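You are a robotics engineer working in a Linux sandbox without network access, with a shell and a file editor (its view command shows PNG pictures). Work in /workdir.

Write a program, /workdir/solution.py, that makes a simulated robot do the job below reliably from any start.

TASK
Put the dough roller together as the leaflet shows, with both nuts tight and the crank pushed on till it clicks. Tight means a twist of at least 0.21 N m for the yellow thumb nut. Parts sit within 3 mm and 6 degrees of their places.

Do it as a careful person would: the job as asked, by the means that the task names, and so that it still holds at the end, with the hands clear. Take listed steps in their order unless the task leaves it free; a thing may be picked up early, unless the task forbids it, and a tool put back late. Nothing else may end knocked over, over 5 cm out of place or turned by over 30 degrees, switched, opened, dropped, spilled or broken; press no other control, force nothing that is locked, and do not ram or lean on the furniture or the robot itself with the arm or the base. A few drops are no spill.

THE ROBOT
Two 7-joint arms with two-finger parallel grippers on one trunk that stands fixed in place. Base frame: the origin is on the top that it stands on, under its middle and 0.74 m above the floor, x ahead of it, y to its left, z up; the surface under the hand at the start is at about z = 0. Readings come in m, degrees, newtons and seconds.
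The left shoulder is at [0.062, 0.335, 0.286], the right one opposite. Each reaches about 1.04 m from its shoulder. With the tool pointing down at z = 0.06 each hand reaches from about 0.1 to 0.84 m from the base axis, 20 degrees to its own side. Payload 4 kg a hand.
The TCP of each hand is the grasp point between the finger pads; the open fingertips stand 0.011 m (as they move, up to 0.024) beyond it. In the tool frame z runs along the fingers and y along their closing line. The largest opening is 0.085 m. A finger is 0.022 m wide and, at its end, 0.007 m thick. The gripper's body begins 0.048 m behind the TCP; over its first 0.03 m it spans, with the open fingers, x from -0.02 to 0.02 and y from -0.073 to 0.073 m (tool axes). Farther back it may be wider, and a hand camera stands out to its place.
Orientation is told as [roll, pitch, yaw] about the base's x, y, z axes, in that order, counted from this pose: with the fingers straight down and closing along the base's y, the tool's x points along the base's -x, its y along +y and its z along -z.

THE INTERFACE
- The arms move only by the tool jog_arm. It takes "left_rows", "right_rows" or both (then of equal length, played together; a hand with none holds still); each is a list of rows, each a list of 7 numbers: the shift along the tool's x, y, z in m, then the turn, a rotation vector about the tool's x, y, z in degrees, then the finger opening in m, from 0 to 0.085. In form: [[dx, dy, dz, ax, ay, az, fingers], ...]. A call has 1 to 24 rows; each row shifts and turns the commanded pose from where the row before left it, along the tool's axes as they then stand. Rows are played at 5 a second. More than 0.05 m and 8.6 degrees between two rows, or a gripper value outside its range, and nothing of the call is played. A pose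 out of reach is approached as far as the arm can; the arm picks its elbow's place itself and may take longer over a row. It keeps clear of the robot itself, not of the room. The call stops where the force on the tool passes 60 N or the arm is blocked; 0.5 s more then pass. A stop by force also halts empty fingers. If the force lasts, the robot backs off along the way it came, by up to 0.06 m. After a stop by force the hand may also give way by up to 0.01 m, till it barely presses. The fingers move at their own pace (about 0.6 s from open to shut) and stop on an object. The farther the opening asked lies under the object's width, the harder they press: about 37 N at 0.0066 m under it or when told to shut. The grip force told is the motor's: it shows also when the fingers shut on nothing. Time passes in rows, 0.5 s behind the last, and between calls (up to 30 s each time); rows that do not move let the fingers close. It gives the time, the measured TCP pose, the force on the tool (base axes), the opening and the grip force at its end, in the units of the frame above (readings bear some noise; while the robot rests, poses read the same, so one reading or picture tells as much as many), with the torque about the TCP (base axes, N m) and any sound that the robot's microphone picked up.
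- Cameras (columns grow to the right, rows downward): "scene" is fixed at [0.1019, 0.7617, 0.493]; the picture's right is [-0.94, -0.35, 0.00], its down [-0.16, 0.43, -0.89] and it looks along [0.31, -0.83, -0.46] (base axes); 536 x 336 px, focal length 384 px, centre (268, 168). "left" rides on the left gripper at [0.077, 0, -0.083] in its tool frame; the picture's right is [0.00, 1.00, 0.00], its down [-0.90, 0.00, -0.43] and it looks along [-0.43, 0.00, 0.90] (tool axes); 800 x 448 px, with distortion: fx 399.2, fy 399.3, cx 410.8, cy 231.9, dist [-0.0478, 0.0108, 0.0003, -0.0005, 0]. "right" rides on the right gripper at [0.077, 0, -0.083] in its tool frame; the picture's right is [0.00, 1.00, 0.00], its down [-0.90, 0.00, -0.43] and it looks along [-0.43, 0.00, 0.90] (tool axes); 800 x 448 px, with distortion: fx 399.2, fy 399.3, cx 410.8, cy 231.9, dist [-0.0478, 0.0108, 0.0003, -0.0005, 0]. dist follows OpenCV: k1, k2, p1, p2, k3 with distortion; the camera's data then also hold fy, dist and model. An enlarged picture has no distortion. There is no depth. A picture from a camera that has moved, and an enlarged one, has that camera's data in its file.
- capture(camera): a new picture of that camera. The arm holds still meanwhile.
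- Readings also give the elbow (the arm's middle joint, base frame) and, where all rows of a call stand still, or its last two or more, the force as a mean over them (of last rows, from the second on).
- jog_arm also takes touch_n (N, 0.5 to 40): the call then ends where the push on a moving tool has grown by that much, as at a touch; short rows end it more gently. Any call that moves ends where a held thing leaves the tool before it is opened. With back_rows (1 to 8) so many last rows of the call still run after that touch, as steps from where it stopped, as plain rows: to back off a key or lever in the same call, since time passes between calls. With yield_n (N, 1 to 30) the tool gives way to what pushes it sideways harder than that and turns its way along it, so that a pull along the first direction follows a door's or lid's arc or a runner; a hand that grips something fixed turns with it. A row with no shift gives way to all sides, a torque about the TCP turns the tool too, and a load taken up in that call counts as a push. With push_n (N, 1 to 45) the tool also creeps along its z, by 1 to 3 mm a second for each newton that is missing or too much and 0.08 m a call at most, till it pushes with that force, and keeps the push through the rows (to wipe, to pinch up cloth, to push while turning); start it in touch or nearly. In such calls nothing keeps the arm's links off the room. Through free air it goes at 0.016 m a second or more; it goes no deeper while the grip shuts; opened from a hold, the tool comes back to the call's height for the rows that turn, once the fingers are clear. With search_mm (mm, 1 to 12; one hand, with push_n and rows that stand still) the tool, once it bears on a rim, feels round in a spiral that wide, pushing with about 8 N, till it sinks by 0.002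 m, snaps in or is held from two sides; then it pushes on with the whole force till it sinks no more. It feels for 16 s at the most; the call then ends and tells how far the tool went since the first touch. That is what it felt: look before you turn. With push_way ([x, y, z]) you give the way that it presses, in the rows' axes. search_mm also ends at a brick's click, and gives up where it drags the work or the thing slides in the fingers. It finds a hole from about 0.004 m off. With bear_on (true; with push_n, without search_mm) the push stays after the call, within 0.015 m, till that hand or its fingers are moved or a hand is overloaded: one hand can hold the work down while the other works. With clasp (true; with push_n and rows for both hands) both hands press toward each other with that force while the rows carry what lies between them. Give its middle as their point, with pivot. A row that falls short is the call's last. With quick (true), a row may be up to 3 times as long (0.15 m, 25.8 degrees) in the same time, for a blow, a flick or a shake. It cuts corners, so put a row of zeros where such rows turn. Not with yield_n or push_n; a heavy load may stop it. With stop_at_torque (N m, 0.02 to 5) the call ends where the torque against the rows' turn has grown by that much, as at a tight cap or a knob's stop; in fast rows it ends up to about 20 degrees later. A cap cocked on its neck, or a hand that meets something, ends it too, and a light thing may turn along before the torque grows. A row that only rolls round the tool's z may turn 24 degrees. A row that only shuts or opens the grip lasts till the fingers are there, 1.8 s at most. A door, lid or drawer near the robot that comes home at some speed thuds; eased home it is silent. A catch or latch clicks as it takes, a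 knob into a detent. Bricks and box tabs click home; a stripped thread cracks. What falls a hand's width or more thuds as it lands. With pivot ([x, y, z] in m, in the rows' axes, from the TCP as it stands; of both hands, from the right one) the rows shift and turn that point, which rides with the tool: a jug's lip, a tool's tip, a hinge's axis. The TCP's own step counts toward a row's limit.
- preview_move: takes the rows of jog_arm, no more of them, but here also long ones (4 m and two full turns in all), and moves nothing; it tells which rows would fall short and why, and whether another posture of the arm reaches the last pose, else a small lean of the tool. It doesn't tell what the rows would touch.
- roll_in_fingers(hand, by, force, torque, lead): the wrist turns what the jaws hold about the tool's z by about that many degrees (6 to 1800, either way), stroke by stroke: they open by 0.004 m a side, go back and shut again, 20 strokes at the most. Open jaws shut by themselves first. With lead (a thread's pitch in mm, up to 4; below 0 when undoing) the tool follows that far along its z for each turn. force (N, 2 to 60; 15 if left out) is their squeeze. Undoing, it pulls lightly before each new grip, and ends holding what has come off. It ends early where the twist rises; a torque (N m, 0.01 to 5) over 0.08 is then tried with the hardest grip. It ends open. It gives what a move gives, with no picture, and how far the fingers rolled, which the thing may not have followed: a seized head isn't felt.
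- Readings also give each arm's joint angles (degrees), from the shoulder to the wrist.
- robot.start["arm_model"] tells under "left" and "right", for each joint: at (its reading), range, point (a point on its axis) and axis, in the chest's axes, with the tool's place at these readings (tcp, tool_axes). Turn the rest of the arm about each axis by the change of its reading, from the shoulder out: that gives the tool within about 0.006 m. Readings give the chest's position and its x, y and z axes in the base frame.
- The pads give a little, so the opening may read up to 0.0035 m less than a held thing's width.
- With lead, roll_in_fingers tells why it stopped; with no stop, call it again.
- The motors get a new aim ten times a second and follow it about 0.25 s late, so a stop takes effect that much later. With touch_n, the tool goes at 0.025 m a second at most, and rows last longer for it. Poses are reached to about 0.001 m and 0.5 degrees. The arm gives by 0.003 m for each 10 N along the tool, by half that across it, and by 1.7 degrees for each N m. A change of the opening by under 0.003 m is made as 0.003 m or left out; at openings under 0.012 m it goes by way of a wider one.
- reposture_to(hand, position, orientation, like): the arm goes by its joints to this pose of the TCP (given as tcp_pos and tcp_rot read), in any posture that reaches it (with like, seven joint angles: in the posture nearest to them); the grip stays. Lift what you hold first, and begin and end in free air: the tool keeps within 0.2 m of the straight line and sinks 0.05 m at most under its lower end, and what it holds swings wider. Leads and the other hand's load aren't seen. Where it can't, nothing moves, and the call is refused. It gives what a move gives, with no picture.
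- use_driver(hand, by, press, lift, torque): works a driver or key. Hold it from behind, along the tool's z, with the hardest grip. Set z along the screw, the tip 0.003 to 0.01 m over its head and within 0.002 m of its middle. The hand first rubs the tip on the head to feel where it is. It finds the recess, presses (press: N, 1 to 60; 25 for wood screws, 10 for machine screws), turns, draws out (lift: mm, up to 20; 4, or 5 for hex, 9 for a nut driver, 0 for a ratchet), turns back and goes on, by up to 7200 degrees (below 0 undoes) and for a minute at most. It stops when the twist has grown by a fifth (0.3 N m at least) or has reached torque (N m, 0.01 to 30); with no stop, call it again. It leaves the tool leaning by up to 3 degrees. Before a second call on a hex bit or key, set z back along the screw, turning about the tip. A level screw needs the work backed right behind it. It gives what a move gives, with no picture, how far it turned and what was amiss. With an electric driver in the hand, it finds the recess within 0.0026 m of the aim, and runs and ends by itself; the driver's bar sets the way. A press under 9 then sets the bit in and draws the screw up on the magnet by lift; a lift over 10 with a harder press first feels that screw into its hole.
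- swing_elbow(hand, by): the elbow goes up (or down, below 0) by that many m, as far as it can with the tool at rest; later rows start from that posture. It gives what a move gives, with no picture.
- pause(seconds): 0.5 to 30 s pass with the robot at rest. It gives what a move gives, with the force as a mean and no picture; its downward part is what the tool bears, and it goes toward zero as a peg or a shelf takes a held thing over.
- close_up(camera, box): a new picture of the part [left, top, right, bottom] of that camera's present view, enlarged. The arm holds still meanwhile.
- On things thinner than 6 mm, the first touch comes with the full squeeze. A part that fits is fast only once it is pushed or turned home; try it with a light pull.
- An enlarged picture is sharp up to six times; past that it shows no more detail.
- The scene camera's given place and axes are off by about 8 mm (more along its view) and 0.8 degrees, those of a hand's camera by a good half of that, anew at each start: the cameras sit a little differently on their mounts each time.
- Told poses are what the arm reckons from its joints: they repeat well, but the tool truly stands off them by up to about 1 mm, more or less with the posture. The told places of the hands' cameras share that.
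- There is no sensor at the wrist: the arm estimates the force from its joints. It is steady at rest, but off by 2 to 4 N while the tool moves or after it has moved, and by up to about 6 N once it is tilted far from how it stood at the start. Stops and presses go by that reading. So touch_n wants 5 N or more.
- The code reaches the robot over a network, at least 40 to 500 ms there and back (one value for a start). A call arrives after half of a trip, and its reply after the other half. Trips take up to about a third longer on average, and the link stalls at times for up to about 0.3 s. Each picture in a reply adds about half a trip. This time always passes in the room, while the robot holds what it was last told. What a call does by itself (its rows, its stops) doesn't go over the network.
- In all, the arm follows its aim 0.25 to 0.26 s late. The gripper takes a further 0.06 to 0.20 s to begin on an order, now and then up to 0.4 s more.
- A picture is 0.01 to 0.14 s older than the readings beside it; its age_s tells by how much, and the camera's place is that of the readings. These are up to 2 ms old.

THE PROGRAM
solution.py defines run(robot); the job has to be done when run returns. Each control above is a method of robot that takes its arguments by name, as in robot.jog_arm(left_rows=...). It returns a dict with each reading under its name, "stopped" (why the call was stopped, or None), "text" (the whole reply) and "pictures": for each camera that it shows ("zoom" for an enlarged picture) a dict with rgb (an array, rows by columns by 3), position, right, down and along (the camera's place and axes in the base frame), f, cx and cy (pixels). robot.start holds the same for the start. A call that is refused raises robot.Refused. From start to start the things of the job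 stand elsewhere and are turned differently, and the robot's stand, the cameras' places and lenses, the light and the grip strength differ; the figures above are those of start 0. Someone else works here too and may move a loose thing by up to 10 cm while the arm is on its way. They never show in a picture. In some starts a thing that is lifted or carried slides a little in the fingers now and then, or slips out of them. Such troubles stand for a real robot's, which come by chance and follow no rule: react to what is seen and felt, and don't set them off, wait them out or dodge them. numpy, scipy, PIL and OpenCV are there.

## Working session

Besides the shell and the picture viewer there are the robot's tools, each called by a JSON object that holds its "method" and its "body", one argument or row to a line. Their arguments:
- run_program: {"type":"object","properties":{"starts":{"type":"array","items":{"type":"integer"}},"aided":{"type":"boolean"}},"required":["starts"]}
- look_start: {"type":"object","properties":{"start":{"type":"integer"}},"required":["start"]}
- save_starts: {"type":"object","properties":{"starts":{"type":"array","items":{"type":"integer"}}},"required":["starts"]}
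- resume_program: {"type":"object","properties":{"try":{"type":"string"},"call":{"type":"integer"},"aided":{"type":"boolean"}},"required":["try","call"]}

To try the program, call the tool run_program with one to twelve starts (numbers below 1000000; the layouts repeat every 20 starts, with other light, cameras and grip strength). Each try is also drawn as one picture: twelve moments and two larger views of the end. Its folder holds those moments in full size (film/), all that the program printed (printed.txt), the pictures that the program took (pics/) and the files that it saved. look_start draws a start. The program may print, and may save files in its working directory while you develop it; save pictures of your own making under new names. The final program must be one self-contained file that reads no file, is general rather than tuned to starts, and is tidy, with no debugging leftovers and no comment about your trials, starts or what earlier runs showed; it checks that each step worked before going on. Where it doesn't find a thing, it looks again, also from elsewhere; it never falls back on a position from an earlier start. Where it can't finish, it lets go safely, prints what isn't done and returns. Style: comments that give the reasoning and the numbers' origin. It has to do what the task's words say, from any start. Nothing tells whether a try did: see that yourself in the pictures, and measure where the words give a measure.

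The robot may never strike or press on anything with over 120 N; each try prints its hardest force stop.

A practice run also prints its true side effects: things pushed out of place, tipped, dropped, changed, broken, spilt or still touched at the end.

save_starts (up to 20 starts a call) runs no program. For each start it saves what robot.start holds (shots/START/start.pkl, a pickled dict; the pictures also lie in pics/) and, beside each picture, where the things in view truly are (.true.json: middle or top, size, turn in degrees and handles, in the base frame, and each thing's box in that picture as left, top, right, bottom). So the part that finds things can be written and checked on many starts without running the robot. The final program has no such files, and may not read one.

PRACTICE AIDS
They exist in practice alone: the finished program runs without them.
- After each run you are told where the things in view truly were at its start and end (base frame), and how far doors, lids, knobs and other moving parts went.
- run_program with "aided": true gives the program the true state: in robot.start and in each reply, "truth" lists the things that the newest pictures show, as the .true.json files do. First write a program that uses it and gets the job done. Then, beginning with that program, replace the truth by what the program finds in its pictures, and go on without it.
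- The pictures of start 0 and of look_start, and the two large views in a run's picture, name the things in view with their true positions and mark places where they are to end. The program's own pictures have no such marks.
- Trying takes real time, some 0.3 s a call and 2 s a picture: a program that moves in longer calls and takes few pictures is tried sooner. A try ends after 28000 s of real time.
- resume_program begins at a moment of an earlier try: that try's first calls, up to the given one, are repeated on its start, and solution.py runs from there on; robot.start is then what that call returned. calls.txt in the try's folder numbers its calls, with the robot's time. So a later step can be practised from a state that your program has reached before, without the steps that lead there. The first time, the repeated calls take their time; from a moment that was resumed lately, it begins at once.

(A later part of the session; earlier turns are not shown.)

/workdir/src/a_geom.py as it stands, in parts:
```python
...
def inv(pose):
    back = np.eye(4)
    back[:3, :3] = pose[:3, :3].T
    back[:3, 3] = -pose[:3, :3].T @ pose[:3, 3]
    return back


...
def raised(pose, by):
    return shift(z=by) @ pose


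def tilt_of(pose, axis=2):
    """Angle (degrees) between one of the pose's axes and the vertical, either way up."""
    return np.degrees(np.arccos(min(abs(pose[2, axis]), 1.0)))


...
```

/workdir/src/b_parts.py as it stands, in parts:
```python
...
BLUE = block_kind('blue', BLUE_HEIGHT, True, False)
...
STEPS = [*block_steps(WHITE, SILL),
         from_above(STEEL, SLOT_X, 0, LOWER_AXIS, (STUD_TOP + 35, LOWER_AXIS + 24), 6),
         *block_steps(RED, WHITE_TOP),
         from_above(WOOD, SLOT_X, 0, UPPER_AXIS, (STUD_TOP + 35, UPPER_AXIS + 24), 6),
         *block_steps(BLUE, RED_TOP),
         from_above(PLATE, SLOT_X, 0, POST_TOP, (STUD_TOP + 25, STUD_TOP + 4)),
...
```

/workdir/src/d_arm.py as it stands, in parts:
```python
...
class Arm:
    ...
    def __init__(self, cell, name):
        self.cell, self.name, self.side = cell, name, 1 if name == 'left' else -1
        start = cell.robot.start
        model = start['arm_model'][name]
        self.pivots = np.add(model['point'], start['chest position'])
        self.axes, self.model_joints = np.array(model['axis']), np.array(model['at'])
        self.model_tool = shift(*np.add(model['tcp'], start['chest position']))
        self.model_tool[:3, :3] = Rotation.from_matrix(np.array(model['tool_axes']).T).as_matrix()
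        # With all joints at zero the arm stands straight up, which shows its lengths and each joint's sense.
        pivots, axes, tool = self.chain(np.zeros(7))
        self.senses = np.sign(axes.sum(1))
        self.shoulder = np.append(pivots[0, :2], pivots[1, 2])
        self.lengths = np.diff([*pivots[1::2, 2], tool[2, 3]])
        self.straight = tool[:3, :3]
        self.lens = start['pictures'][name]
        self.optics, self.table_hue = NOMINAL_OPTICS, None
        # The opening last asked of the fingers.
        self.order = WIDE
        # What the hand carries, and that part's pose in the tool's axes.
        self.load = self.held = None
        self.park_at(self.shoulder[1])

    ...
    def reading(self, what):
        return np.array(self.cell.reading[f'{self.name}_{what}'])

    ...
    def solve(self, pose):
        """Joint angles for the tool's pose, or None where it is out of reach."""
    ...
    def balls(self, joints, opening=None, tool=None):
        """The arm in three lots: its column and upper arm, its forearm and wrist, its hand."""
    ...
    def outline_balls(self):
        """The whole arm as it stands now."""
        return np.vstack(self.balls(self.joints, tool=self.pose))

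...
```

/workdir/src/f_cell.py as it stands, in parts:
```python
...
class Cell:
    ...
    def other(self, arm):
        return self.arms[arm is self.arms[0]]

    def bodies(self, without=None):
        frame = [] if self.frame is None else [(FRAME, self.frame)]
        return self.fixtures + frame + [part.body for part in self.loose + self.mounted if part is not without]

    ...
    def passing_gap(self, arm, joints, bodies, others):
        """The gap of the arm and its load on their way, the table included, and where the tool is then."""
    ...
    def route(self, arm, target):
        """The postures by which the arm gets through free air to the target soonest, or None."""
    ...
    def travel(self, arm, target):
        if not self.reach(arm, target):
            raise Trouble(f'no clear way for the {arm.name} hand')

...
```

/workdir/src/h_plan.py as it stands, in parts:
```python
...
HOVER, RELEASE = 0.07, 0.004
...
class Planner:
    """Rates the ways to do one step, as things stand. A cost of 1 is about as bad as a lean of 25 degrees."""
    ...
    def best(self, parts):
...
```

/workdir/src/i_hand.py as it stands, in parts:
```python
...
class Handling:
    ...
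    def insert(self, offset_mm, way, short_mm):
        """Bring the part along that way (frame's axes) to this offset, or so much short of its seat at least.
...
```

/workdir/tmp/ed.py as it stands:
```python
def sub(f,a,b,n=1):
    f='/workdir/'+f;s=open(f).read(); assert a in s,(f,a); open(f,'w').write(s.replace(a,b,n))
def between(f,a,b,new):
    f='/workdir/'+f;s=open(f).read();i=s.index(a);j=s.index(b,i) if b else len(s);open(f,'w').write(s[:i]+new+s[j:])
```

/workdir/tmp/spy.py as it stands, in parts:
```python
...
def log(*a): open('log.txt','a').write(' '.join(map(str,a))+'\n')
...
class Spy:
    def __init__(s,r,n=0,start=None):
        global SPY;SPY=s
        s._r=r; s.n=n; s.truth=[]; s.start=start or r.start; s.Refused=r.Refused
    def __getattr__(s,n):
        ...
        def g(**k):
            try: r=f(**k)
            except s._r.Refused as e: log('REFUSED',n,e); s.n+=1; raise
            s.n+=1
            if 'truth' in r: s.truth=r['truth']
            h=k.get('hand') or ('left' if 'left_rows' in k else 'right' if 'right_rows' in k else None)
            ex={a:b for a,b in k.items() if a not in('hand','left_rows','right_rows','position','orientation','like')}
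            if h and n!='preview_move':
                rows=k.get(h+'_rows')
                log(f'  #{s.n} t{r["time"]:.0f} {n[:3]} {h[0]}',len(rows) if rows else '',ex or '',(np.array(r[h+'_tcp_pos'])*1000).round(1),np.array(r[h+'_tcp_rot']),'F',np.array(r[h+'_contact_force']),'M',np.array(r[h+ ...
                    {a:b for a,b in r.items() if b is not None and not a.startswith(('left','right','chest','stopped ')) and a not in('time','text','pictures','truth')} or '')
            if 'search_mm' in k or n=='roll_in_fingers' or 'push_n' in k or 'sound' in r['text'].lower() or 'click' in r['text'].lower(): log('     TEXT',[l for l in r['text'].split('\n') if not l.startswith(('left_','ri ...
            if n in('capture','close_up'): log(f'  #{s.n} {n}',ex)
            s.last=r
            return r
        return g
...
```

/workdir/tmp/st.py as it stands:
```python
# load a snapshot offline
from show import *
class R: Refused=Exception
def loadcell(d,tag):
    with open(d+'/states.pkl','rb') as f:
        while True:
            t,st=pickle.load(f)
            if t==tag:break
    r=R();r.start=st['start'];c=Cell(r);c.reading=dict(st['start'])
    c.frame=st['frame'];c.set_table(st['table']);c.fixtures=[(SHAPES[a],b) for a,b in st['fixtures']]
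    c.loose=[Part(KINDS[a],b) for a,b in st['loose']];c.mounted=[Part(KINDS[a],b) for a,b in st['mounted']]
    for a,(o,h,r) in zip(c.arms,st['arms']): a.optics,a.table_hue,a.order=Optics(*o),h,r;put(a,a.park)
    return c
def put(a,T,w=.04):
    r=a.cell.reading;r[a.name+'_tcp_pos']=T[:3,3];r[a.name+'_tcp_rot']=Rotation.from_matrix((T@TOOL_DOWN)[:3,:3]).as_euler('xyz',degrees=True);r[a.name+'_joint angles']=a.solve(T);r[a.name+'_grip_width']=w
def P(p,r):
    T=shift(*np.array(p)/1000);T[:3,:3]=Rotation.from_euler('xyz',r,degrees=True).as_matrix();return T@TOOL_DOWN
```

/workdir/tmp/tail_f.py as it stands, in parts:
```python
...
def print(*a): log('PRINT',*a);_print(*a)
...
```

```bash
cd /workdir && cat > tmp/t35.py <<'E'
from st import *
c=loadcell('runs/023_start109','s7');a=c.arms[0]
parts=[p for p in c.loose if p.kind is BLUE]
p=Planner(c,STEPS[7],collections.Counter()).best(parts);t=p.take
put(a,P([430.5,489.8,111.1],[-0.1,-44.8,-94.]),.0232);c.loose.remove(t.part);a.load,a.held=t.part,inv(t.grip.pose)
T=raised(p.table_pose@t.grip.pose,HOVER);print(a.joints,a.solve(T),T[:3,3])
def rep(T,j):
    print('  ',j.round(),(T[:3,3]*1000).round(),round(tilt_of(T)));put(a,T,.0232);c.reading['left_joint angles']=j
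a.reposture=rep;a.line=lambda T:None
print(c.route(a,T).round());c.travel(a,T)
print(c.robot.start['arm_model']['left']['range'])
E
python3 tmp/t35.py; grep -n -B3 -A3 "78 N" runs/023_start109/log.txt | cut -c1-330
```

```text
[-44.337  49.871   0.     86.185 -28.167  81.676 -27.817] [ 10.63   34.437   0.    136.474 -79.816 -42.671  12.693] [0.452 0.466 0.104]
[[-17.  -1.   0. 105.   0.  76.  -8.]
 [ 11.   9.   0. 136. -80. -43.  13.]
 [ 11.  34.   0. 136. -80. -43.  13.]]
   [-17.  -1.   0. 105.   0.  76.  -8.] [348. 416. 320.] 0
   [ -8.   3.   0. 115. -27.  36.  -1.] [507. 306. 296.] 32
   [  1.   6.   0. 126. -53.  -3.   6.] [575. 329. 295.] 50
   [ 11.   9.   0. 136. -80. -43.  13.] [495. 457. 273.] 57
   [ 11.  34.   0. 136. -80. -43.  13.] [452. 465. 104.] 45
[[-175.0, 175.0], [-126.0, 126.0], [-175.0, 175.0], [2.0, 145.0], [-175.0, 175.0], [-117.0, 117.0], [-175.0, 175.0]]
536-  #480 t1084 rep l   [574.3  65.5 495.3] [-51.2  57.   97.1] F [2.  0.4 1.6] M [-0.03  0.64 -0.02] w 23.2 41.6 
537-REFUSED reposture_to it found no way there; nothing moved
538-PRINT Trouble: reposture_to was refused: it found no way there; nothing moved.
539:  #483 t1090 rep l   [594.  316.4 436.9] [-20.2  49.8 159.3] F [ 0.2 -0.9  1.4] M [-0.03  0.44  0.1 ] w 23.2 41.7 {'stops so far': '1, the hardest at 78 N'}
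540:  #484 t1092 rep l   [514.4 417.7 368.5] [  -1.9   32.4 -164.5] F [ 0.7 -0.9 -0.5] M [0.15 0.19 0.18] w 23.2 41.5 {'stops so far': '1, the hardest at 78 N'}
541:  #485 t1096 rep l   [466.3 486.2 106.2] [   0.   -33.3 -120.5] F [ 0.6 -0.5 -0.4] M [ 0.17  0.09 -0.03] w 23.2 41.7 {'stops so far': '1, the hardest at 78 N'}
542-  #487 close_up {'camera': 'left', 'box': [284, 237, 525, 372]}
543-    fit see_load blue block q 0.78 moved [-1.56 -3.72  1.24] [-4.95  2.6   0.25]
544:  #488 t1100 jog l 2  [467.4 489.2  67.4] [  -0.2  -28.1 -120.4] F [0.6 0.5 1.7] M [ 0.1   0.08 -0.06] w 23.2 42.0 {'stops so far': '1, the hardest at 78 N'}
545:  #489 t1103 jog l 11 {'touch_n': 7} [466.5 490.   39.2] [  -0.1  -27.7 -120.5] F [0.  0.2 6.6] M [ 0.08  0.24 -0.12] w 23.2 41.6 {'stops so far': '1, the hardest at 78 N'}
546:  #490 t1105 jog l 2  [466.5 490.1  39.2] [  -0.2  -27.7 -120.5] F [1.2 0.4 1.1] M [ 0.13  0.24 -0.09] w 31.6 0.1 {'stops so far': '1, the hardest at 78 N'}
547:  #491 t1107 jog l 6  [465.6 489.4 105.4] [  -0.2  -27.6 -120.4] F [ 0.4  0.4 -1.7] M [-0.12  0.27 -0.03] w 31.6 0.1 {'stops so far': '1, the hardest at 78 N'}
548-  #493 capture {'camera': 'left'}
549-    notice 0.1s ['blue :0.77', 'blue :0.89'] lost [] new [] shifted []
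550-PLAN blue block left 9.9 [459.12 478.45  18.  ] rank 1 tilt 30 slide 0.0 table 1.6s
551:  #494 t1114 jog l 2  [465.7 489.5 105.6] [  -0.2  -27.6 -120.5] F [ 0.3  0.2 -1.9] M [-0.09  0.23 -0.03] w 43.7 0.1 {'stops so far': '1, the hardest at 78 N'}
552:  #495 t1115 rep l   [467.6 490.  113.8] [   0.   -29.9 -120.6] F [ 0.3  0.1 -1.7] M [-0.04  0.28 -0.04] w 43.7 0.0 {'stops so far': '1, the hardest at 78 N'}
553-  #497 capture {'camera': 'left'}
554-    notice 0.1s ['blue :0.89'] lost [] new [] shifted []
555:  #498 t1120 jog l 2  [466.2 490.8  87.9] [   0.   -30.  -120.6] F [ 1.7  0.5 -0.1] M [-0.06  0.12 -0.18] w 43.7 0.1 {'stops so far': '1, the hardest at 78 N'}
556:  #499 t1123 jog l 9 {'touch_n': 10} [467.1 490.4  43.1] [   0.   -29.9 -120.6] F [1.3 0.2 0.7] M [-0.04  0.23 -0.08] w 43.7 0.1 {'stops so far': '1, the hardest at 78 N'}
557-  #501 capture {'camera': 'left'}
558:  #502 t1128 jog l 2  [467.8 489.7  43.8] [   0.   -29.9 -120.6] F [0.8 0.  0.4] M [ 0.    0.2  -0.05] w 23.6 42.0 {'stops so far': '1, the hardest at 78 N'}
559:  #503 t1130 jog l 7  [466.6 491.2 122.5] [   0.   -29.8 -120.6] F [ 0.9  0.5 -1.3] M [-0.05  0.11  0.  ] w 23.6 41.7 {'stops so far': '1, the hardest at 78 N'}
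560-  #505 close_up {'camera': 'left', 'box': [291, 229, 522, 358]}
561-    fit see_load blue block q 0.77 moved [-0.01  0.55  0.05] [ 0.43 -0.24 -0.38]
562:  #506 t1136 rep l   [553.1 486.1 251.7] [   1.8    8.1 -141.8] F [-1.5  0.9 -0.6] M [-0.17 -0.17 -0.15] w 23.6 42.2 {'stops so far': '1, the hardest at 78 N'}
563:  #507 t1139 rep l   [604.7 412.1 457.1] [  -2.3   45.5 -166. ] F [-1.3  0.   1.5] M [-0.16  0.17 -0.08] w 23.2 42.4 {'stops so far': '1, the hardest at 78 N'}
564:  #508 t1141 rep l   [532.8 284.6 686.2] [-56.3  75.5 120.9] F [ 2.3 -0.7 -0.4] M [-0.19  0.56  0.22] w 23.2 41.5 {'stops so far': '1, the hardest at 78 N'}
565:  #509 t1144 rep l   [581.9  74.2 495.3] [-54.   56.9  94.6] F [ 1.2 -1.3  1.1] M [-0.01  0.64  0.16] w 23.2 41.2 {'stops so far': '1, the hardest at 78 N'}
566:  #510 t1146 rep l   [ 426.6 -111.9  268.5] [-33.8  46.4  72.9] F [ 2.1 -0.2  0.5] M [ 0.2   0.48 -0.22] w 23.2 41.7 {'stops so far': '1, the hardest at 78 N'}
567:  #511 t1149 rep l   [ 130.6 -121.4  107.3] [ 0.5 47.5 60.6] F [-0.5  0.4 -0.4] M [-0.05  0.1   0.  ] w 23.2 41.8 {'stops so far': '1, the hardest at 78 N'}
568-  #513 close_up {'camera': 'left', 'box': [290, 229, 522, 359]}
569-    fit see_load blue block q 0.82 moved [ 0.34  1.65 -1.72] [ 4.07 -2.03 -0.07]
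570:  #514 t1155 jog l 2  [ 130.8 -121.9   66.6] [ 0.  52.1 59.9] F [ 2.6 -0.1 -1.3] M [-0.08  0.42 -0.38] w 23.2 41.6 {'stops so far': '1, the hardest at 78 N'}
571:  #515 t1158 jog l 11 {'touch_n': 7} [ 130.8 -121.4   38.7] [ 0.  52.2 59.9] F [ 0.7 -1.1  0.9] M [ 0.12  0.06 -0.09] w 23.2 41.7 {'stopped': "stopped in row 11 (left hand): the force on the tool changed by as much as was asked; the commanded pose now lies on the row's line, as far along as the tool got", 'stops so far': '1,
572:  #516 t1160 jog l 2  [ 130.1 -120.6   38.4] [ 0.8 52.  60.6] F [ 2.1 -0.2 -1.1] M [ 0.01  0.21 -0.26] w 31.6 0.0 {'stops so far': '1, the hardest at 78 N'}
573:  #517 t1162 jog l 6  [ 131.5 -119.9  106.5] [-0.1 52.1 60.5] F [ 1.4  0.  -2.1] M [-0.27  0.31 -0.19] w 31.6 0.1 {'stops so far': '1, the hardest at 78 N'}
574-  #519 capture {'camera': 'left'}
575-    notice 0.1s ['blue :0.79', 'blue :0.69'] lost [] new [] shifted [('blue block', array([-1.51,  1.56,  0.  ]))]
576:  #520 t1168 rep l   [ 424.  -107.8  253.1] [-41.6  39.7  58.4] F [ 1.5 -1.1 -0.4] M [-0.1   0.38 -0.04] w 31.6 0.1 {'stops so far': '1, the hardest at 78 N'}
577:  #521 t1170 rep l   [586.2  74.5 485.6] [-66.   35.2  76.9] F [ 0.7 -2.3 -0.4] M [-0.18  0.47  0.3 ] w 31.6 0.1 {'stops so far': '1, the hardest at 78 N'}
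578:  #522 t1172 rep l   [533.4 298.9 690.9] [-80.5  41.7  96.8] F [ 1.  -1.5  0. ] M [-0.19  0.61  0.34] w 31.6 0.1 {'stops so far': '1, the hardest at 78 N'}
579:  #523 t1176 rep l   [460.4 478.  497.7] [-35.4  27.1 155. ] F [ 1.1 -0.5  1.3] M [-0.1   0.42  0.04] w 31.6 0.1 {'stops so far': '1, the hardest at 78 N'}
580:  #524 t1178 rep l   [300.4 469.  400.5] [  0.1   0.  179.8] F [ 2.   1.4 -1.4] M [-0.2   0.41 -0.16] w 31.6 0.0 {'stops so far': '1, the hardest at 78 N'}
581:  #525 t1181 rep r   [ 283.4 -200.8  265.2] [  -2.3   -3.1 -178.4] F [ 0.4  0.5 -0.3] M [-0.1  -0.01 -0.07] w 31.6 0.0 {'stops so far': '1, the hardest at 78 N'}
582:  #526 t1184 rep r   [ 161.4 -137.9  152.2] [  0.2  -6.6 179.8] F [0.5 0.3 0.1] M [-0.03  0.03  0.01] w 31.6 0.0 {'stops so far': '1, the hardest at 78 N'}
583-  #528 close_up {'camera': 'right', 'box': [236, 139, 573, 328]}
584:  #529 t1191 rep r   [116.8 -94.  152.1] [  0.2  -6.4 -90. ] F [ 1.1 -0.5 -0.6] M [-0.02  0.2  -0.01] w 31.6 0.0 {'stops so far': '1, the hardest at 78 N'}
585-  #531 close_up {'camera': 'right', 'box': [238, 142, 575, 330]}
586:  #532 t1197 rep r   [ 148.5 -106.6  152.1] [   0.1   -6.4 -135. ] F [1.8 0.9 1.3] M [-0.06  0.29  0.1 ] w 31.6 0.0 {'stops so far': '1, the hardest at 78 N'}
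587-  #534 close_up {'camera': 'right', 'box': [196, 114, 618, 350]}
588-EXAMINE blue block [ 118.49 -138.44   17.56] -> blue block [ 117.48 -141.06   14.55] 0 61
589-    TRUTH blue bearing block [0.118, -0.141, 0.015] -30.0 0
590-    TRUTH blue bearing block [0.285, 0.235, 0.134] -90.0 0
591-PLAN blue block left 1.5 [ 117.48 -141.06   14.55] rank 0 tilt 0 slide 0.01  0.3s
592:  #535 t1204 rep r   [ 286.4 -184.8  269.5] [  -1.3   -3.1 -156.7] F [ 1.1 -0.1  0.4] M [0.11 0.11 0.08] w 31.6 0.1 {'stops so far': '1, the hardest at 78 N'}
593:  #536 t1207 rep r   [ 300.  -343.9  400.6] [   0.    -0.1 -179.8] F [ 0.9 -0.8 -2.2] M [ 0.15  0.09 -0.02] w 31.6 0.1 {'stops so far': '1, the hardest at 78 N'}
594:  #537 t1209 jog l 2  [300.6 469.  400.5] [  0.    0.  179.8] F [ 2.3  1.3 -1.2] M [-0.19  0.44 -0.18] w 43.7 0.1 {'stops so far': '1, the hardest at 78 N'}
595:  #538 t1212 rep l   [424.2 278.7 319.5] [ -0.5  -0.3 140.2] F [-0.6  1.1 -0.7] M [-0.18  0.01  0.  ] w 43.7 0.1 {'stops so far': '1, the hardest at 78 N'}
596:  #539 t1215 rep l   [363.   19.4 220.1] [ -0.6  -0.3 100.2] F [ 0.3  0.7 -0.1] M [-0.09  0.13 -0.04] w 43.7 0.1 {'stops so far': '1, the hardest at 78 N'}
597:  #540 t1218 rep l   [ 116.1 -141.9  108.1] [-0.1 -0.2 60.6] F [ 1.2 -0.3  0.8] M [-0.01  0.25 -0.01] w 43.7 0.0 {'stops so far': '1, the hardest at 78 N'}
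598-  #542 capture {'camera': 'left'}
599-    notice 0.2s ['top p:0.54', 'thumb:0.83', 'blue :0.87'] lost [] new [] shifted [('top plate', array([2.96, 1.58, 0.  ])), ('thumb nut', array([4.26, 3.  , 0.  ]))]
600:  #543 t1222 jog l 2  [ 116.8 -140.7   83.5] [ 0.2  0.  60.3] F [ 0.  -0.3  1.1] M [-0.09  0.12 -0.09] w 43.7 0.0 {'stops so far': '1, the hardest at 78 N'}
601:  #544 t1225 jog l 10 {'touch_n': 10} [ 116.9 -140.4   38.4] [ 0.2  0.  60.3] F [0.  1.2 1.1] M [-0.18 -0.04  0.02] w 43.7 0.1 {'stops so far': '1, the hardest at 78 N'}
602-  #546 capture {'camera': 'left'}
603:  #547 t1230 jog l 2  [ 116.7 -140.2   38.6] [-0.3  0.2 60.3] F [-0.2  0.6  0.9] M [-0.1  -0.09 -0.02] w 23.6 42.0 {'stops so far': '1, the hardest at 78 N'}
604:  #548 t1233 jog l 7  [ 117.3 -140.8  118.7] [ 0.2  0.  60.8] F [ 0.7  0.8 -0.4] M [-0.18  0.14 -0.16] w 23.6 41.5 {'stops so far': '1, the hardest at 78 N'}
605-  #550 close_up {'camera': 'left', 'box': [285, 238, 529, 375]}
606-    fit see_load blue block q 0.78 moved [-0.47  0.01  0.03] [ 0.41  0.28 -0.38]
607:  #551 t1239 rep l   [227.6 -54.8 344.7] [  2.9  22.6 120.1] F [-0.1 -0.5 -0.4] M [ 0.11  0.2  -0.04] w 23.2 42.0 {'stops so far': '1, the hardest at 78 N'}
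608:  #552 t1243 rep l   [282.1  82.6 219.1] [  -0.4    0.2 -179.7] F [-0.7 -0.3 -0.7] M [ 0.06 -0.13 -0.03] w 23.2 41.5 {'stops so far': '1, the hardest at 78 N'}
609-  #554 close_up {'camera': 'left', 'box': [171, 154, 644, 419]}
610-    fit see_load blue block q 0.81 moved [-0.8   0.23  0.69] [0.01 0.99 0.05]
611-    fit see_frame frame q 0.8 moved [0.91 1.08 0.64] [-0.    0.03  0.04]
612:  #555 t1247 jog l 1  [283.9  85.1 218.8] [  -0.6    1.3 -179.8] F [-1.7  0.1  0.7] M [-0.02 -0.17 -0.03] w 23.2 42.0 {'stops so far': '1, the hardest at 78 N'}
613:  #556 t1250 jog l 6 {'touch_n': 10} [284.2  84.9 192.1] [  -0.6    1.3 -179.8] F [-0.3  0.6  1.3] M [-0.23  0.17 -0.07] w 23.2 42.0 {'stops so far': '1, the hardest at 78 N'}
614-  #558 close_up {'camera': 'left', 'box': [170, 157, 644, 423]}
615-    fit see_load blue block q 0.78 moved [-0.08 -0.13 -0.28] [ 0.05 -0.02  0.04]
616-    fit see_frame frame q 0.8 moved [ 0.17 -0.01  0.2 ] [-0.    0.    0.01]
617:  #559 t1254 jog l 1  [285.   85.1 192.5] [  -0.6    1.3 -179.8] F [-0.3  1.7 -0.4] M [-0.28  0.17 -0.18] w 23.2 41.5 {'stops so far': '1, the hardest at 78 N'}
618:  #560 t1256 jog l 7 {'touch_n': 9} [285.3  84.3 167.7] [ -0.4   1.2 179.9] F [0.9 1.4 0.9] M [-0.02  0.18 -0.09] w 23.2 42.4 {'stops so far': '1, the hardest at 78 N'}
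619-OFF [ 0.77 -0.59  9.71]
620:  #561 t1258 jog l 2  [285.2  84.3 167.7] [ -0.3   1.2 179.9] F [0.1 0.7 1.1] M [-0.1   0.12 -0.08] w 31.6 0.0 {'stops so far': '1, the hardest at 78 N'}
621:  #562 t1260 jog l 3  [284.7  84.8 193.1] [ -0.3   1.2 179.9] F [ 0.   0.7 -1.9] M [-0.05  0.01 -0.13] w 31.6 0.0 {'stops so far': '1, the hardest at 78 N'}
622:  #563 t1261 jog l 3  [283.5  84.8 218.8] [  -0.6    1.6 -179.6] F [ 0.8  0.2 -1. ] M [-0.17  0.04 -0.08] w 31.6 0.0 {'stops so far': '1, the hardest at 78 N'}
623:  #564 t1265 rep l   [324.2  10.2 248.8] [  0.2 -24.4 119.6] F [-0.2  1.4 -0.5] M [-0.22  0.07 -0.01] w 31.6 0.0 {'stops so far': '1, the hardest at 78 N'}
624-  #566 close_up {'camera': 'left', 'box': [172, 85, 658, 357]}
625-    fit inspect frame q 0.69 moved [ 0.6   1.57 -0.17] [0.   0.04 0.03]
626-    VIEW 566 0.8 0.87
--
631-SNAP s8 566
632-STEP 8 top plate
633-PLAN top plate left 0.8 [ 288.5  -114.64   17.25] rank 0 tilt 0 slide 0.0  0.2s
634:  #567 t1270 jog l 2  [324.1  10.2 248.8] [  0.2 -24.4 119.6] F [-0.3  1.5 -0.5] M [-0.23  0.07 -0.02] w 31.6 0.0 {'stops so far': '1, the hardest at 78 N'}
635:  #568 t1274 rep l   [ 287.  -115.6  105.7] [-0.1 -0.1 92.2] F [1.5 1.  0.3] M [-0.15  0.23 -0.13] w 31.6 0.0 {'stops so far': '1, the hardest at 78 N'}
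636-  #570 capture {'camera': 'left'}
637-    notice 0.1s ['blue :0.83', 'top p:0.77', 'thumb:0.75'] lost [] new [] shifted []
638:  #571 t1279 jog l 2  [ 286.9 -114.9   80.2] [-0.1 -0.1 92.2] F [0.3 1.  0.9] M [-0.12  0.02 -0.01] w 31.6 0.0 {'stops so far': '1, the hardest at 78 N'}
639:  #572 t1281 jog l 9 {'touch_n': 10} [ 286.8 -114.6   35. ] [ 0.3  0.1 91.8] F [ 0.6 -0.1  1. ] M [ 0.04  0.16 -0.19] w 31.6 0.1 {'stops so far': '1, the hardest at 78 N'}
640-  #574 capture {'camera': 'left'}
641:  #575 t1286 jog l 2  [ 287.  -115.    35.7] [ 0.3  0.2 91.8] F [ 0.6 -0.6  2.5] M [ 0.44  0.13 -0.17] w 13.9 42.1 {'stops so far': '1, the hardest at 78 N'}
642:  #576 t1290 jog l 7  [ 287.9 -114.2  114.5] [-0.2  0.  92.3] F [ 0.   0.2 -3. ] M [-0.05  0.06  0.02] w 13.9 41.6 {'stops so far': '1, the hardest at 78 N'}
643-  #578 close_up {'camera': 'left', 'box': [0, 0, 800, 448]}
644-    fit see_load top plate q 0.72 moved [-0.56  0.78  0.99] [ 0.15  0.39 -0.13]
645:  #579 t1295 rep l   [ 286.6 -114.5  214.2] [-0.2  0.  92.3] F [ 1.4  0.7 -3.2] M [-0.12  0.28 -0.02] w 13.9 41.4 {'stops so far': '1, the hardest at 78 N'}
646:  #580 t1298 rep l   [283.7 158.9 227.7] [-0.4  0.1 90.2] F [ 0.7 -0.7 -2.1] M [ 0.05  0.14 -0.1 ] w 13.9 41.4 {'stops so far': '1, the hardest at 78 N'}
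647-  #582 close_up {'camera': 'left', 'box': [0, 0, 800, 448]}
648-    fit see_load top plate q 0.76 moved [ 0.2  -0.08  0.09] [ 0.11 -0.14 -0.01]
649-    fit see_frame frame q 0.76 moved [-0.25 -0.72  0.17] [-0.    0.01 -0.03]
650:  #583 t1302 jog l 1  [284.5 159.5 228.4] [-0.4  0.1 89.7] F [-0.3 -0.7 -3.3] M [-0.02  0.   -0.09] w 13.9 41.7 {'stops so far': '1, the hardest at 78 N'}
651:  #584 t1304 jog l 5 {'touch_n': 10} [284.  159.3 206.7] [ 0.   0.4 89.7] F [-0.4 -0.4  0. ] M [ 0.03  0.09 -0.01] w 13.9 41.9 {'stops so far': '1, the hardest at 78 N'}
652-  #586 close_up {'camera': 'left', 'box': [0, 0, 800, 448]}
653-    fit see_load top plate q 0.77 moved [-0.24 -0.17 -0.34] [-0.04  0.05 -0.02]
654-    fit see_frame frame q 0.82 moved [-0.1  -0.35  0.11] [-0.    0.01 -0.  ]
655:  #587 t1308 jog l 1  [284.  159.4 207.4] [ 0.   0.4 90.2] F [ 0.  -0.5 -1.1] M [ 0.05  0.18 -0.03] w 13.9 42.1 {'stops so far': '1, the hardest at 78 N'}
656:  #588 t1311 jog l 7 {'touch_n': 9} [285.1 159.  185.7] [-0.2  0.2 90.2] F [0.6 1.4 6.7] M [-0.02  0.51  0.07] w 13.9 42.2 {'stops so far': '1, the hardest at 78 N'}
657-OFF [ 0.62 -0.22  0.77]
658:  #589 t1313 jog l 2  [285.1 159.1 185.9] [-0.1  0.2 90.2] F [0.9 0.7 2.3] M [-0.09  0.24  0.02] w 21.1 0.0 {'stops so far': '1, the hardest at 78 N'}
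< truncated lines 131-264 >
...stops so far': '1, the hardest at 78 N'}
801:  #687 t1920 rep r   [408.3  62.6 102.8] [   0.    -9.9 -174.8] F [ 0.9  0.6 -0.2] M [-0.06  0.12  0.11] w 25.7 0.1 {'stops so far': '1, the hardest at 78 N'}
802-  #689 capture {'camera': 'right'}
803-    notice 0.2s ['feed :0.63'] lost [] new [] shifted [('feed table', array([0.79, 3.54, 0.  ]))]
804:  #690 t1924 jog r 2  [410.3  64.3  77.9] [   0.2  -10.3 -174.3] F [ 1.2  0.8 -0.2] M [-0.14  0.32  0.04] w 25.7 0.1 {'stops so far': '1, the hardest at 78 N'}
805:  #691 t1927 jog r 9 {'touch_n': 10} [410.3  64.3  32.4] [   0.   -10.  -174.8] F [ 1.6  0.6 -0.4] M [-0.03  0.17 -0.01] w 25.7 0.0 {'stops so far': '1, the hardest at 78 N'}
806-  #693 capture {'camera': 'right'}
807:  #694 t1933 jog r 7  [410.6  64.2 113. ] [  -0.1   -9.8 -174.3] F [ 2.2 -0.6 -0.8] M [0.06 0.29 0.  ] w 25.7 0.1 {'stops so far': '1, the hardest at 78 N'}
808-  #696 capture {'camera': 'right'}
809-    notice 0.1s ['feed :0.44', 'feed :0.68'] lost [] new [] shifted []
810:  #697 t1937 jog r 2  [410.4  65.3  78.8] [   0.   -10.  -174.3] F [1.5 1.8 0.2] M [-0.19  0.29  0.07] w 25.7 0.1 {'stops so far': '1, the hardest at 78 N'}
811:  #698 t1940 jog r 10 {'touch_n': 10} [410.4  64.8  32.2] [   0.1  -10.1 -174.8] F [1.3 1.  0.2] M [-0.15  0.23 -0.1 ] w 25.7 0.0 {'stops so far': '1, the hardest at 78 N'}
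812:  #699 t1942 jog r 2  [410.5  64.8  32.7] [   0.   -10.1 -174.8] F [1.3 1.  0.2] M [-0.15  0.21 -0.09] w 5.9 40.6 {'stops so far': '1, the hardest at 78 N'}
813:  #700 t1945 jog r 7  [410.9  65.  113.3] [   0.   -10.  -174.8] F [ 0.5  1.1 -0.3] M [-0.01 -0.12  0.  ] w 5.9 40.5 {'stops so far': '1, the hardest at 78 N'}
814-  #702 close_up {'camera': 'right', 'box': [385, 193, 800, 425]}
815-    fit see_load feed table q 0.75 moved [ 0.51 -0.26  1.02] [-0.04 -0.21  0.24]
816:  #703 t1951 rep r   [387.7 133.  308.5] [  -3.2   14.  -131.6] F [ 1.   0.4 -1.2] M [-0.06  0.23  0.01] w 5.9 40.6 {'stops so far': '1, the hardest at 78 N'}
817:  #704 t1954 rep r   [317.9 139.1 511.9] [ 21.8  30.4 -83. ] F [ 0.4 -0.5 -0.7] M [0.04 0.01 0.07] w 5.9 40.7 {'stops so far': '1, the hardest at 78 N'}
818:  #705 t1958 rep r   [186.  101.9 216.7] [  0.  -10.1  -0.5] F [ 0.5  0.2 -0.2] M [-0.04  0.1   0.12] w 5.9 40.9 {'stops so far': '1, the hardest at 78 N'}
819-  #707 close_up {'camera': 'right', 'box': [182, 98, 800, 444]}
820-    fit see_load feed table q 0.79 moved [-0.83 -0.55 -0.04] [ 0.02 -0.07  0.1 ]
821-    fit see_frame frame q 0.73 moved [ 1.03 -0.85  0.55] [-0.01 -0.01  0.23]
822:  #708 t1963 jog r 1  [189.5 101.8 217.4] [ -0.1 -10.1   0. ] F [ 0.5  0.7 -1.4] M [-0.16  0.01  0.07] w 5.9 40.8 {'stops so far': '1, the hardest at 78 N'}
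823:  #709 t1967 jog r 16 {'touch_n': 10} [195.2 100.8 138.4] [ -0.1 -10.1   0. ] F [ 1.   0.4 -0.8] M [-0.09  0.11  0.05] w 5.9 40.1 {'stops so far': '1, the hardest at 78 N'}
824-  #711 close_up {'camera': 'right', 'box': [183, 97, 800, 443]}
825-    fit see_load feed table q 0.8 moved [0.02 0.   0.18] [0.05 0.04 0.01]
826-    fit see_frame frame q 0.72 moved [-0.17  0.08  0.6 ] [-0.04 -0.02  0.02]
827:  #712 t1971 jog r 1  [195.1 101.8 139. ] [ -0.2 -10.1  -0.5] F [ 1.4  0.  -0.6] M [-0.18  0.13  0.09] w 5.9 40.5 {'stops so far': '1, the hardest at 78 N'}
828:  #713 t1973 jog r 1  [194.9 102.  138.5] [  0.1 -10.5   0. ] F [ 1.3  0.1 -0.3] M [-0.22  0.09  0.03] w 5.9 40.1 {'stops so far': '1, the hardest at 78 N'}
829:  #714 t1974 jog r 1  [194.9 100.4 138.3] [ -0.7 -10.3  -0.4] F [ 0.9 -0.2 -0.5] M [ 0.02  0.08 -0.04] w 5.9 39.9 {'stops so far': '1, the hardest at 78 N'}
830:  #715 t1975 jog r 1  [195.  102.1 139.1] [  0.1 -10.2   0. ] F [ 0.2 -0.4 -0.2] M [-0.02  0.05 -0.05] w 5.9 40.4 {'stops so far': '1, the hardest at 78 N'}
831:  #716 t1977 jog r 5 {'touch_n': 10} [214.3 101.1 131.8] [ -0.1 -10.2  -0.3] F [ 1.1 -0.4 -0.3] M [-0.06  0.16  0.05] w 5.9 40.6 {'stops so far': '1, the hardest at 78 N'}
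832-  #718 close_up {'camera': 'right', 'box': [183, 98, 800, 444]}
833-    fit see_load feed table q 0.81 moved [-0.12  0.25 -0.03] [ 0.03 -0.06 -0.01]
834-    fit see_frame frame q 0.72 moved [-0.54  0.19 -0.03] [-0.01  0.01 -0.04]
835:  #719 t1982 jog r 1  [215.  101.6 132.9] [ -0.1 -10.2  -0.3] F [ 1.1 -0.5 -0.4] M [-0.02  0.13  0.  ] w 5.9 40.1 {'stops so far': '1, the hardest at 78 N'}
836:  #720 t1983 jog r 1  [214.3 101.2 132.5] [-0.4 -9.8 -0.3] F [ 1.  -0.5 -0.3] M [0.02 0.18 0.  ] w 5.9 41.0 {'stops so far': '1, the hardest at 78 N'}
837:  #721 t1984 jog r 3 {'touch_n': 9} [214.  101.9 122.5] [  0.  -10.2  -0.3] F [ 0.  -0.2  3.1] M [-0.26  0.07  0.13] w 5.9 40.5 {'stops so far': '1, the hardest at 78 N'}
838-OFF [-0.26  0.58 -0.01]
839:  #722 t1987 jog r 2  [214.1 101.9 122.5] [ -0.1 -10.2  -0.3] F [0.7 1.1 0.4] M [-0.28  0.1   0.06] w 13.9 0.1 {'stops so far': '1, the hardest at 78 N'}
840:  #723 t1988 jog r 1  [214.8 100.4 131.2] [-0.5 -9.9 -0.2] F [ 2.5 -0.5 -0.5] M [0.09 0.33 0.16] w 13.9 0.1 {'stops so far': '1, the hardest at 78 N'}
841:  #724 t1989 jog r 2  [194.4 102.4 138.8] [ -0.1 -10.2   0.2] F [ 0.4  0.9 -2. ] M [-0.16 -0.07  0.09] w 13.9 0.1 {'stops so far': '1, the hardest at 78 N'}
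842:  #725 t1992 jog r 7  [189.8 101.5 217.9] [ -0.1 -10.1   0.1] F [ 1.8  0.2 -0.4] M [-0.1   0.19  0.01] w 13.9 0.0 {'stops so far': '1, the hardest at 78 N'}
843:  #726 t2002 rep r   [280.3  59.1 247.2] [ -0.1 -24.4 119.7] F [ 1.8 -1.2 -1.1] M [0.33 0.3  0.07] w 13.9 0.1 {'stops so far': '1, the hardest at 78 N'}
844-  #728 close_up {'camera': 'right', 'box': [38, 0, 800, 427]}
845-    fit inspect frame q 0.62 moved [ 0.87 -1.36  0.1 ] [ 0.   -0.01  0.39]
846-    VIEW 728 0.36 0.76
--
850-SNAP s12 728
851-STEP 12 crank
852-PLAN crank right 1.9 [ 452.24 -199.78   12.07] rank 0 tilt 0 slide 0.0  0.2s
853:  #729 t2008 jog r 2  [280.3  59.1 247.1] [ -0.1 -24.4 119.7] F [ 1.8 -1.2 -1.1] M [0.32 0.3  0.07] w 26.7 0.0 {'stops so far': '1, the hardest at 78 N'}
854:  #730 t2012 rep r   [ 454.  -184.5  100.7] [ -0.1  -0.1 174.7] F [1.1 1.1 0.6] M [-0.16  0.17  0.07] w 26.7 0.1 {'stops so far': '1, the hardest at 78 N'}
855-  #732 capture {'camera': 'right'}
856-    notice 0.1s ['crank:0.43'] lost [] new [] shifted []
857:  #733 t2016 jog r 1  [ 452.7 -186.1   76.8] [ -0.1  -0.1 174.7] F [ 0.8  0.2 -0.2] M [-0.03  0.17  0.07] w 26.7 0.1 {'stops so far': '1, the hardest at 78 N'}
858:  #734 t2019 jog r 10 {'touch_n': 10} [ 454.3 -184.8   31.4] [  0.3   0.1 175.2] F [ 1.4 -2.   0.1] M [0.41 0.15 0.  ] w 26.7 0.1 {'stops so far': '1, the hardest at 78 N'}
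859-  #736 capture {'camera': 'right'}
860:  #737 t2024 jog r 2  [ 454.5 -184.7   32.1] [  0.3   0.2 175.2] F [ 1.7 -1.9  0. ] M [0.41 0.16 0.03] w 6.8 41.8 {'stops so far': '1, the hardest at 78 N'}
861:  #738 t2027 jog r 7  [ 453.4 -186.1  111.3] [ -0.1  -0.1 174.7] F [ 2.  -0.5 -2.6] M [ 0.08  0.23 -0.04] w 6.8 41.9 {'stops so far': '1, the hardest at 78 N'}
862-  #740 close_up {'camera': 'right', 'box': [262, 194, 660, 417]}
863-    fit see_load crank q 0.63 moved [-0.99  0.25  0.95] [-0.12  2.67 -0.23]
864:  #741 t2033 rep r   [315.7  -9.4 143.3] [  -0.5  -22.4 -179.4] F [ 1.3  2.5 -0.6] M [-0.14  0.11  0.26] w 6.8 41.5 {'stops so far': '1, the hardest at 78 N'}
865-  #743 close_up {'camera': 'right', 'box': [142, 73, 800, 442]}
866-    fit see_load crank q 0.66 moved [ 0.28 -0.16  0.11] [ 0.01  0.6  -0.  ]
867-    fit see_frame frame q 0.61 moved [ 0.53  0.44 -0.34] [-0.04  0.02 -0.16]
868:  #744 t2037 jog r 1  [316.1  -9.6 142.9] [  -0.1  -22.  -179.6] F [ 1.3  2.3 -0.9] M [-0.15  0.17  0.25] w 6.8 42.1 {'stops so far': '1, the hardest at 78 N'}
869:  #745 t2041 jog r 13 {'touch_n': 10} [317.6   0.   82.2] [  -0.5  -21.6 -180. ] F [ 0.8  0.8 -1.1] M [0.11 0.11 0.22] w 6.8 42.2 {'stops so far': '1, the hardest at 78 N'}
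870-  #747 close_up {'camera': 'right', 'box': [141, 72, 800, 441]}
871-    fit see_load crank q 0.64 moved [-0.44 -0.19 -0.05] [ 0.09 -0.2   0.12]
872-    fit see_frame frame q 0.61 moved [ 0.54 -0.12 -0.06] [ 0.   -0.01  0.13]
873:  #748 t2045 jog r 1  [317.5  -0.2  83.1] [  -0.5  -21.6 -179.4] F [ 0.6  0.6 -1.2] M [0.05 0.03 0.29] w 6.8 41.7 {'stops so far': '1, the hardest at 78 N'}
874:  #749 t2046 jog r 1  [318.    1.5  82.9] [  -0.6  -22.3 -179.4] F [ 0.4  0.2 -1.9] M [ 0.18 -0.06  0.12] w 6.8 41.4 {'stops so far': '1, the hardest at 78 N'}
875:  #750 t2047 jog r 1  [317.3  -0.2  82.7] [ -0.2 -22.  179.9] F [-0.4  0.3 -1.9] M [ 0.13 -0.1   0.08] w 6.8 41.9 {'stops so far': '1, the hardest at 78 N'}
876:  #751 t2049 jog r 1  [319.1  -0.1  83.6] [  -0.2  -22.  -179.6] F [-0.1  0.1 -2.6] M [ 0.02 -0.06  0.04] w 6.8 41.6 {'stops so far': '1, the hardest at 78 N'}
877:  #752 t2050 jog r 3 {'touch_n': 10} [317.   13.5  82. ] [  -0.2  -22.  -179.5] F [ 1.   0.2 -2.2] M [0.08 0.16 0.11] w 6.8 41.6 {'stops so far': '1, the hardest at 78 N'}
878-  #754 close_up {'camera': 'right', 'box': [143, 73, 800, 441]}
879-    fit see_load crank q 0.66 moved [-0.08 -0.15 -0.01] [0.04 0.15 0.06]
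880-    fit see_frame frame q 0.57 moved [ 0.01 -0.3  -0.23] [ 0.02 -0.01 -0.12]
881:  #755 t2055 jog r 1  [317.1  13.4  83.6] [  -0.6  -21.6 -179.9] F [ 0.6 -0.4 -2.5] M [ 0.14  0.06 -0.08] w 6.8 41.8 {'stops so far': '1, the hardest at 78 N'}
882:  #756 t2056 jog r 1  [317.5  12.3  82.7] [ -0.2 -22.  179.9] F [ 0.7 -0.1 -2.4] M [ 0.09  0.09 -0.05] w 6.8 42.0 {'stops so far': '1, the hardest at 78 N'}
883:  #757 t2057 jog r 1  [318.   12.8  82.5] [ -0.2 -22.  180. ] F [ 1.1  0.2 -2.6] M [0.06 0.18 0.  ] w 6.8 41.6 {'stops so far': '1, the hardest at 78 N'}
884:  #758 t2059 jog r 6 {'touch_n': 9} [317.7  27.   83.6] [   0.2  -21.9 -179.5] F [ 0.6  0.2 -0.8] M [0.12 0.2  0.12] w 6.8 41.2 {'stopped': "stopped in row 6 (right hand): the force on the tool changed by as much as was asked; the commanded pose now lies on the row's line, as far along as the tool got", 'stops so far': '1, t
885:  #759 t2070 jog r 4 {'push_n': 10, 'push_way': [0.006249182291577957, -0.9999641824129525, -0.005708030473146105], 'search_mm': 3} [317.8  37.6  84.1] [   1.1  -23.4 -179.9] F [ 1.7  0.3 -2.7] M [0.1  0.22 0.1 ] w 6.8 41.8 {'stopped': 'stopped in row 4 (right hand): it sank and bears again, or is held from two sides; the co
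886:     TEXT ['the right tool went since the first touch: [0.0002, 0.0012, 0.0006]', 'heard: snap', 'stops so far: 1, the hardest at 78 N', 'stopped in row 4 (right hand): it sank and bears again, or is held from two sides; the commanded pose is now the measured one']
887-OFF [-0.12  2.29  1.73]
888:  #760 t2072 jog l 2  [300.8 468.2 400.2] [ -0.1   0.  179.7] F [ 1.5 -1.   0.7] M [ 0.12  0.23 -0.18] w 0.0 34.1 {'stops so far': '1, the hardest at 78 N'}
889:  #761 t2075 rep l   [346.9 315.1 319.1] [ -0.1  -0.2 112.2] F [0.3 0.2 0. ] M [0.04 0.25 0.05] w 0.0 34.0 {'stops so far': '1, the hardest at 78 N'}
890:  #762 t2078 rep l   [285.  169.8 242.7] [ 0.  -0.3 44.9] F [0.6 0.9 0.4] M [-0.2   0.18 -0.14] w 0.0 33.8 {'stops so far': '1, the hardest at 78 N'}
891:  #763 t2082 jog l 12 {'touch_n': 7} [286.5 170.3 202.9] [ 0.1  0.3 45. ] F [1.6 0.5 1.9] M [-0.03  0.38 -0.14] w 0.0 33.5 {'stopped': "stopped in row 12 (left hand): the force on the tool changed by as much as was asked; the commanded pose now lies on the row's line, as far along as the tool got", 'stops so far': '1, the ha
892:  #764 t2083 jog l 4 {'push_n': 25, 'push_way': [-0.005235963831419579, -0.0017453044413689098, 0.9999847691815926], 'bear_on': True} [286.3 170.4 202.8] [ 0.   0.1 45. ] F [-3.3  4.  24.4] M [ 0.05  0.46 -0.13] w 0.0 31.6 {'stops so far': '1, the hardest at 78 N'}
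893:     TEXT ['stops so far: 1, the hardest at 78 N']
894:  #765 t2085 jog r 4 {'push_n': 16, 'push_way': [-0.000218096973840436, -0.9998231426018135, -0.018805210755103385]} [318.   37.9  83.2] [   2.1  -23.8 -179.9] F [  0.9 -16.2   1.1] M [0.05 0.3  0.35] w 7.1 42.2 {'stops so far': '1, the hardest at 78 N'}
895:     TEXT ['stops so far: 1, the hardest at 78 N']
896:  #766 t2087 jog r 4 {'push_n': 2, 'push_way': [-0.00021535289654290774, -0.9993427239562963, -0.036250154465049284]} [317.5  38.   83.6] [   1.5  -23.5 -179.9] F [ 1.3 -2.4 -1.9] M [0.07 0.2  0.11] w 7.1 41.3 {'stops so far': '1, the hardest at 78 N'}
897:     TEXT ['stops so far: 1, the hardest at 78 N']
898-  #768 close_up {'camera': 'right', 'box': [141, 70, 800, 440]}
899-    fit see_load crank q 0.61 moved [-0.18 -0.79  0.17] [0.18 1.18 0.24]
900-    fit see_frame frame q 0.49 moved [-0.15  0.09 -0.08] [ 0.   -0.   -0.01]
901:  #769 t2092 jog r 1  [317.4  37.8  83.9] [   1.2  -23.4 -180. ] F [ 1.2  1.1 -2.9] M [0.06 0.15 0.02] w 7.1 42.1 {'stops so far': '1, the hardest at 78 N'}
902:  #770 t2093 jog r 1  [317.8  37.7  83.7] [   1.1  -23.4 -179.8] F [ 0.7  2.5 -2.6] M [0.07 0.12 0.07] w 7.1 41.7 {'stops so far': '1, the hardest at 78 N'}
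903:  #771 t2094 jog r 1  [318.   35.5  84.7] [  1.4 -23.5 180. ] F [ 0.9  1.5 -1.8] M [0.29 0.09 0.11] w 7.1 42.0 {'stops so far': '1, the hardest at 78 N'}
904:  #772 t2095 jog r 1  [317.4  35.6  83.9] [   1.7  -23.6 -179.9] F [ 1.   1.5 -1.1] M [ 0.13 -0.06 -0.03] w 7.1 41.8 {'stops so far': '1, the hardest at 78 N'}
905:  #773 t2097 jog r 2  [317.2  35.9  82.8] [   1.8  -23.6 -179.9] F [0.6 1.5 0. ] M [-0.05 -0.1   0.15] w 15.2 0.0 {'stops so far': '1, the hardest at 78 N'}
906:  #774 t2099 jog r 4  [333.6  38.3 120.9] [   1.3  -23.6 -179.8] F [-0.2  0.2  0.5] M [ 0.16 -0.04  0.08] w 15.2 0.1 {'stops so far': '1, the hardest at 78 N'}
907:  #775 t2100 jog l 4  [286.5 172.9 233.5] [ 0.   0.3 45.6] F [-0.8  0.8 -0.8] M [-0.12  0.    0.05] w 0.0 34.0 {'stops so far': '1, the hardest at 78 N'}
908:  #776 t2102 jog l 1  [285.2 171.7 241.9] [ 0.1  0.3 45. ] F [ 0.1 -1.1 -0.4] M [ 0.11  0.05 -0.02] w 0.0 34.0 {'stops so far': '1, the hardest at 78 N'}
909:  #777 t2105 rep l   [347.  316.8 318.6] [  0.1   0.  112.5] F [ 0.8 -0.7 -0.2] M [ 0.12  0.23 -0.1 ] w 0.0 33.8 {'stops so far': '1, the hardest at 78 N'}
910:  #778 t2108 rep l   [300.5 468.6 399.9] [   0.1    0.2 -179.9] F [ 1.2 -0.9 -0.6] M [ 0.04  0.13 -0.05] w 0.0 33.8 {'stops so far': '1, the hardest at 78 N'}
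911:  #779 t2111 rep r   [360.1 -68.5 197.1] [ -0.3 -24.7 120.2] F [ 2.2  0.6 -2.3] M [0.11 0.49 0.09] w 15.2 0.1 {'stops so far': '1, the hardest at 78 N'}
912-  #781 close_up {'camera': 'right', 'box': [77, 11, 775, 402]}
913-    fit inspect frame q 0.5 moved [ 0.73 -0.86 -0.01] [ 0.   -0.   -0.02]
914-    VIEW 781 0.24 0.57
--
917-    TRUTH dough roller frame [0.265, 0.16, 0.084] -90.0 0
918-SNAP s13 781
919-PRINT The dough roller is put together.
920:  #782 t2117 rep r   [ 365.4 -202.9  302.8] [-10.1 -10.7 155.5] F [ 1.3 -0.2  0.5] M [0.12 0.22 0.04] w 15.2 0.0 {'stops so far': '1, the hardest at 78 N'}
921:  #783 t2120 rep r   [ 300.2 -343.7  399.8] [ -0.2   0.  179.8] F [ 2.1 -0.5 -1.8] M [ 0.16  0.31 -0.07] w 15.2 0.1 {'stops so far': '1, the hardest at 78 N'}
```

```bash
cd /workdir && sed -i "s/'chest','stopped ')/'chest','stopped ','stops so')/" tmp/spy.py && python3 - <<'E'
import sys;sys.path.insert(0,'tmp')
from ed import *
sub('tmp/spy.py',"r[h+'_grip_force'],\n","r[h+'_grip_force'],'J',np.array(r[h+'_joint angles']).round().astype(int) if n[:3]=='rep' else '',\n")
sub('tmp/spy.py',"            s.last=r\n","            if r.get('stops so far')!=getattr(s,'_stops',None): s._stops=r.get('stops so far');log('FORCESTOP',s.n,s._stops)\n            s.last=r\n")
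sub('tmp/spy.py',"s._r=r; s.n=n;","s._r=r; s._stops=None; s.n=n;")
sub('tmp/spy.py',"log('REFUSED',n,e)","log('REFUSED',n,e,{a:np.round(b,3) for a,b in k.items() if a in('position','like')})")
sub('tmp/spy.py',"not in('hand','left_rows','right_rows','position','orientation','like')","not in('hand','left_rows','right_rows','position','orientation','like','push_way')")
E
cat > tmp/t35.py <<'E'
from st import *
c=loadcell('runs/023_start109','s7');a=c.arms[0];print(c.table,c.fixtures[1][1][:3,3])
B,O=c.bodies(),c.other(a).outline_balls()
for p,q in (((( 574.3,65.5,495.3),(-51.2,57,97.1)),((594,316.4,436.9),(-20.2,49.8,159.3)))),(((581.9,74.2,495.3),(-54,56.9,94.6)),((426.6,-111.9,268.5),(-33.8,46.4,72.9))),(((530,277.9,679.6),(-49.3,75.8,127.4)),((574.3,65.5,495.3),(-51.2,57,97.1)))):
    j0,j1=a.solve(P(*p)),a.solve(P(*q));print(j0,j1)
    if j0 is not None and j1 is not None: print([(round(c.passing_gap(a,j,B,O)[0]*1000),round(np.vstack(a.balls(j))[:,[0,3]].sum(1).max()*1000)) for j in np.linspace(j0,j1,7)])
E
python3 tmp/t35.py; awk '$1>=474 && $1<=486' runs/023_start109/calls.txt | tr '\n' ';'
```

```text
474 1076.4 s reposture_to;475 1079.4 s reposture_to;476 1081.7 s reposture_to;477 1083.9 s reposture_to;478 1086.7 s pause;479 1089.8 s reposture_to;480 1092.0 s reposture_to;481 1095.5 s reposture_to;482 1097.7 s pause;483 1098.3 s close_up;484 1100.0 s jog_arm;485 1103.2 s jog_arm;486 1105.2 s jog_arm;  File "/workdir/tmp/t35.py", line 4
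    for p,q in (((( 574.3,65.5,495.3),(-51.2,57,97.1)),((594,316.4,436.9),(-20.2,49.8,159.3)))),(((581.9,74.2,495.3),(-54,56.9,94.6)),((426.6,-111.9,268.5),(-33.8,46.4,72.9))),(((530,277.9,679.6),(-49.3,75.8,127.4)),((574.3,65.5,495.3),(-51.2,57,97.1)))):
                                                                                                                                                                                                                                                             ^
SyntaxError: unmatched ')'
```

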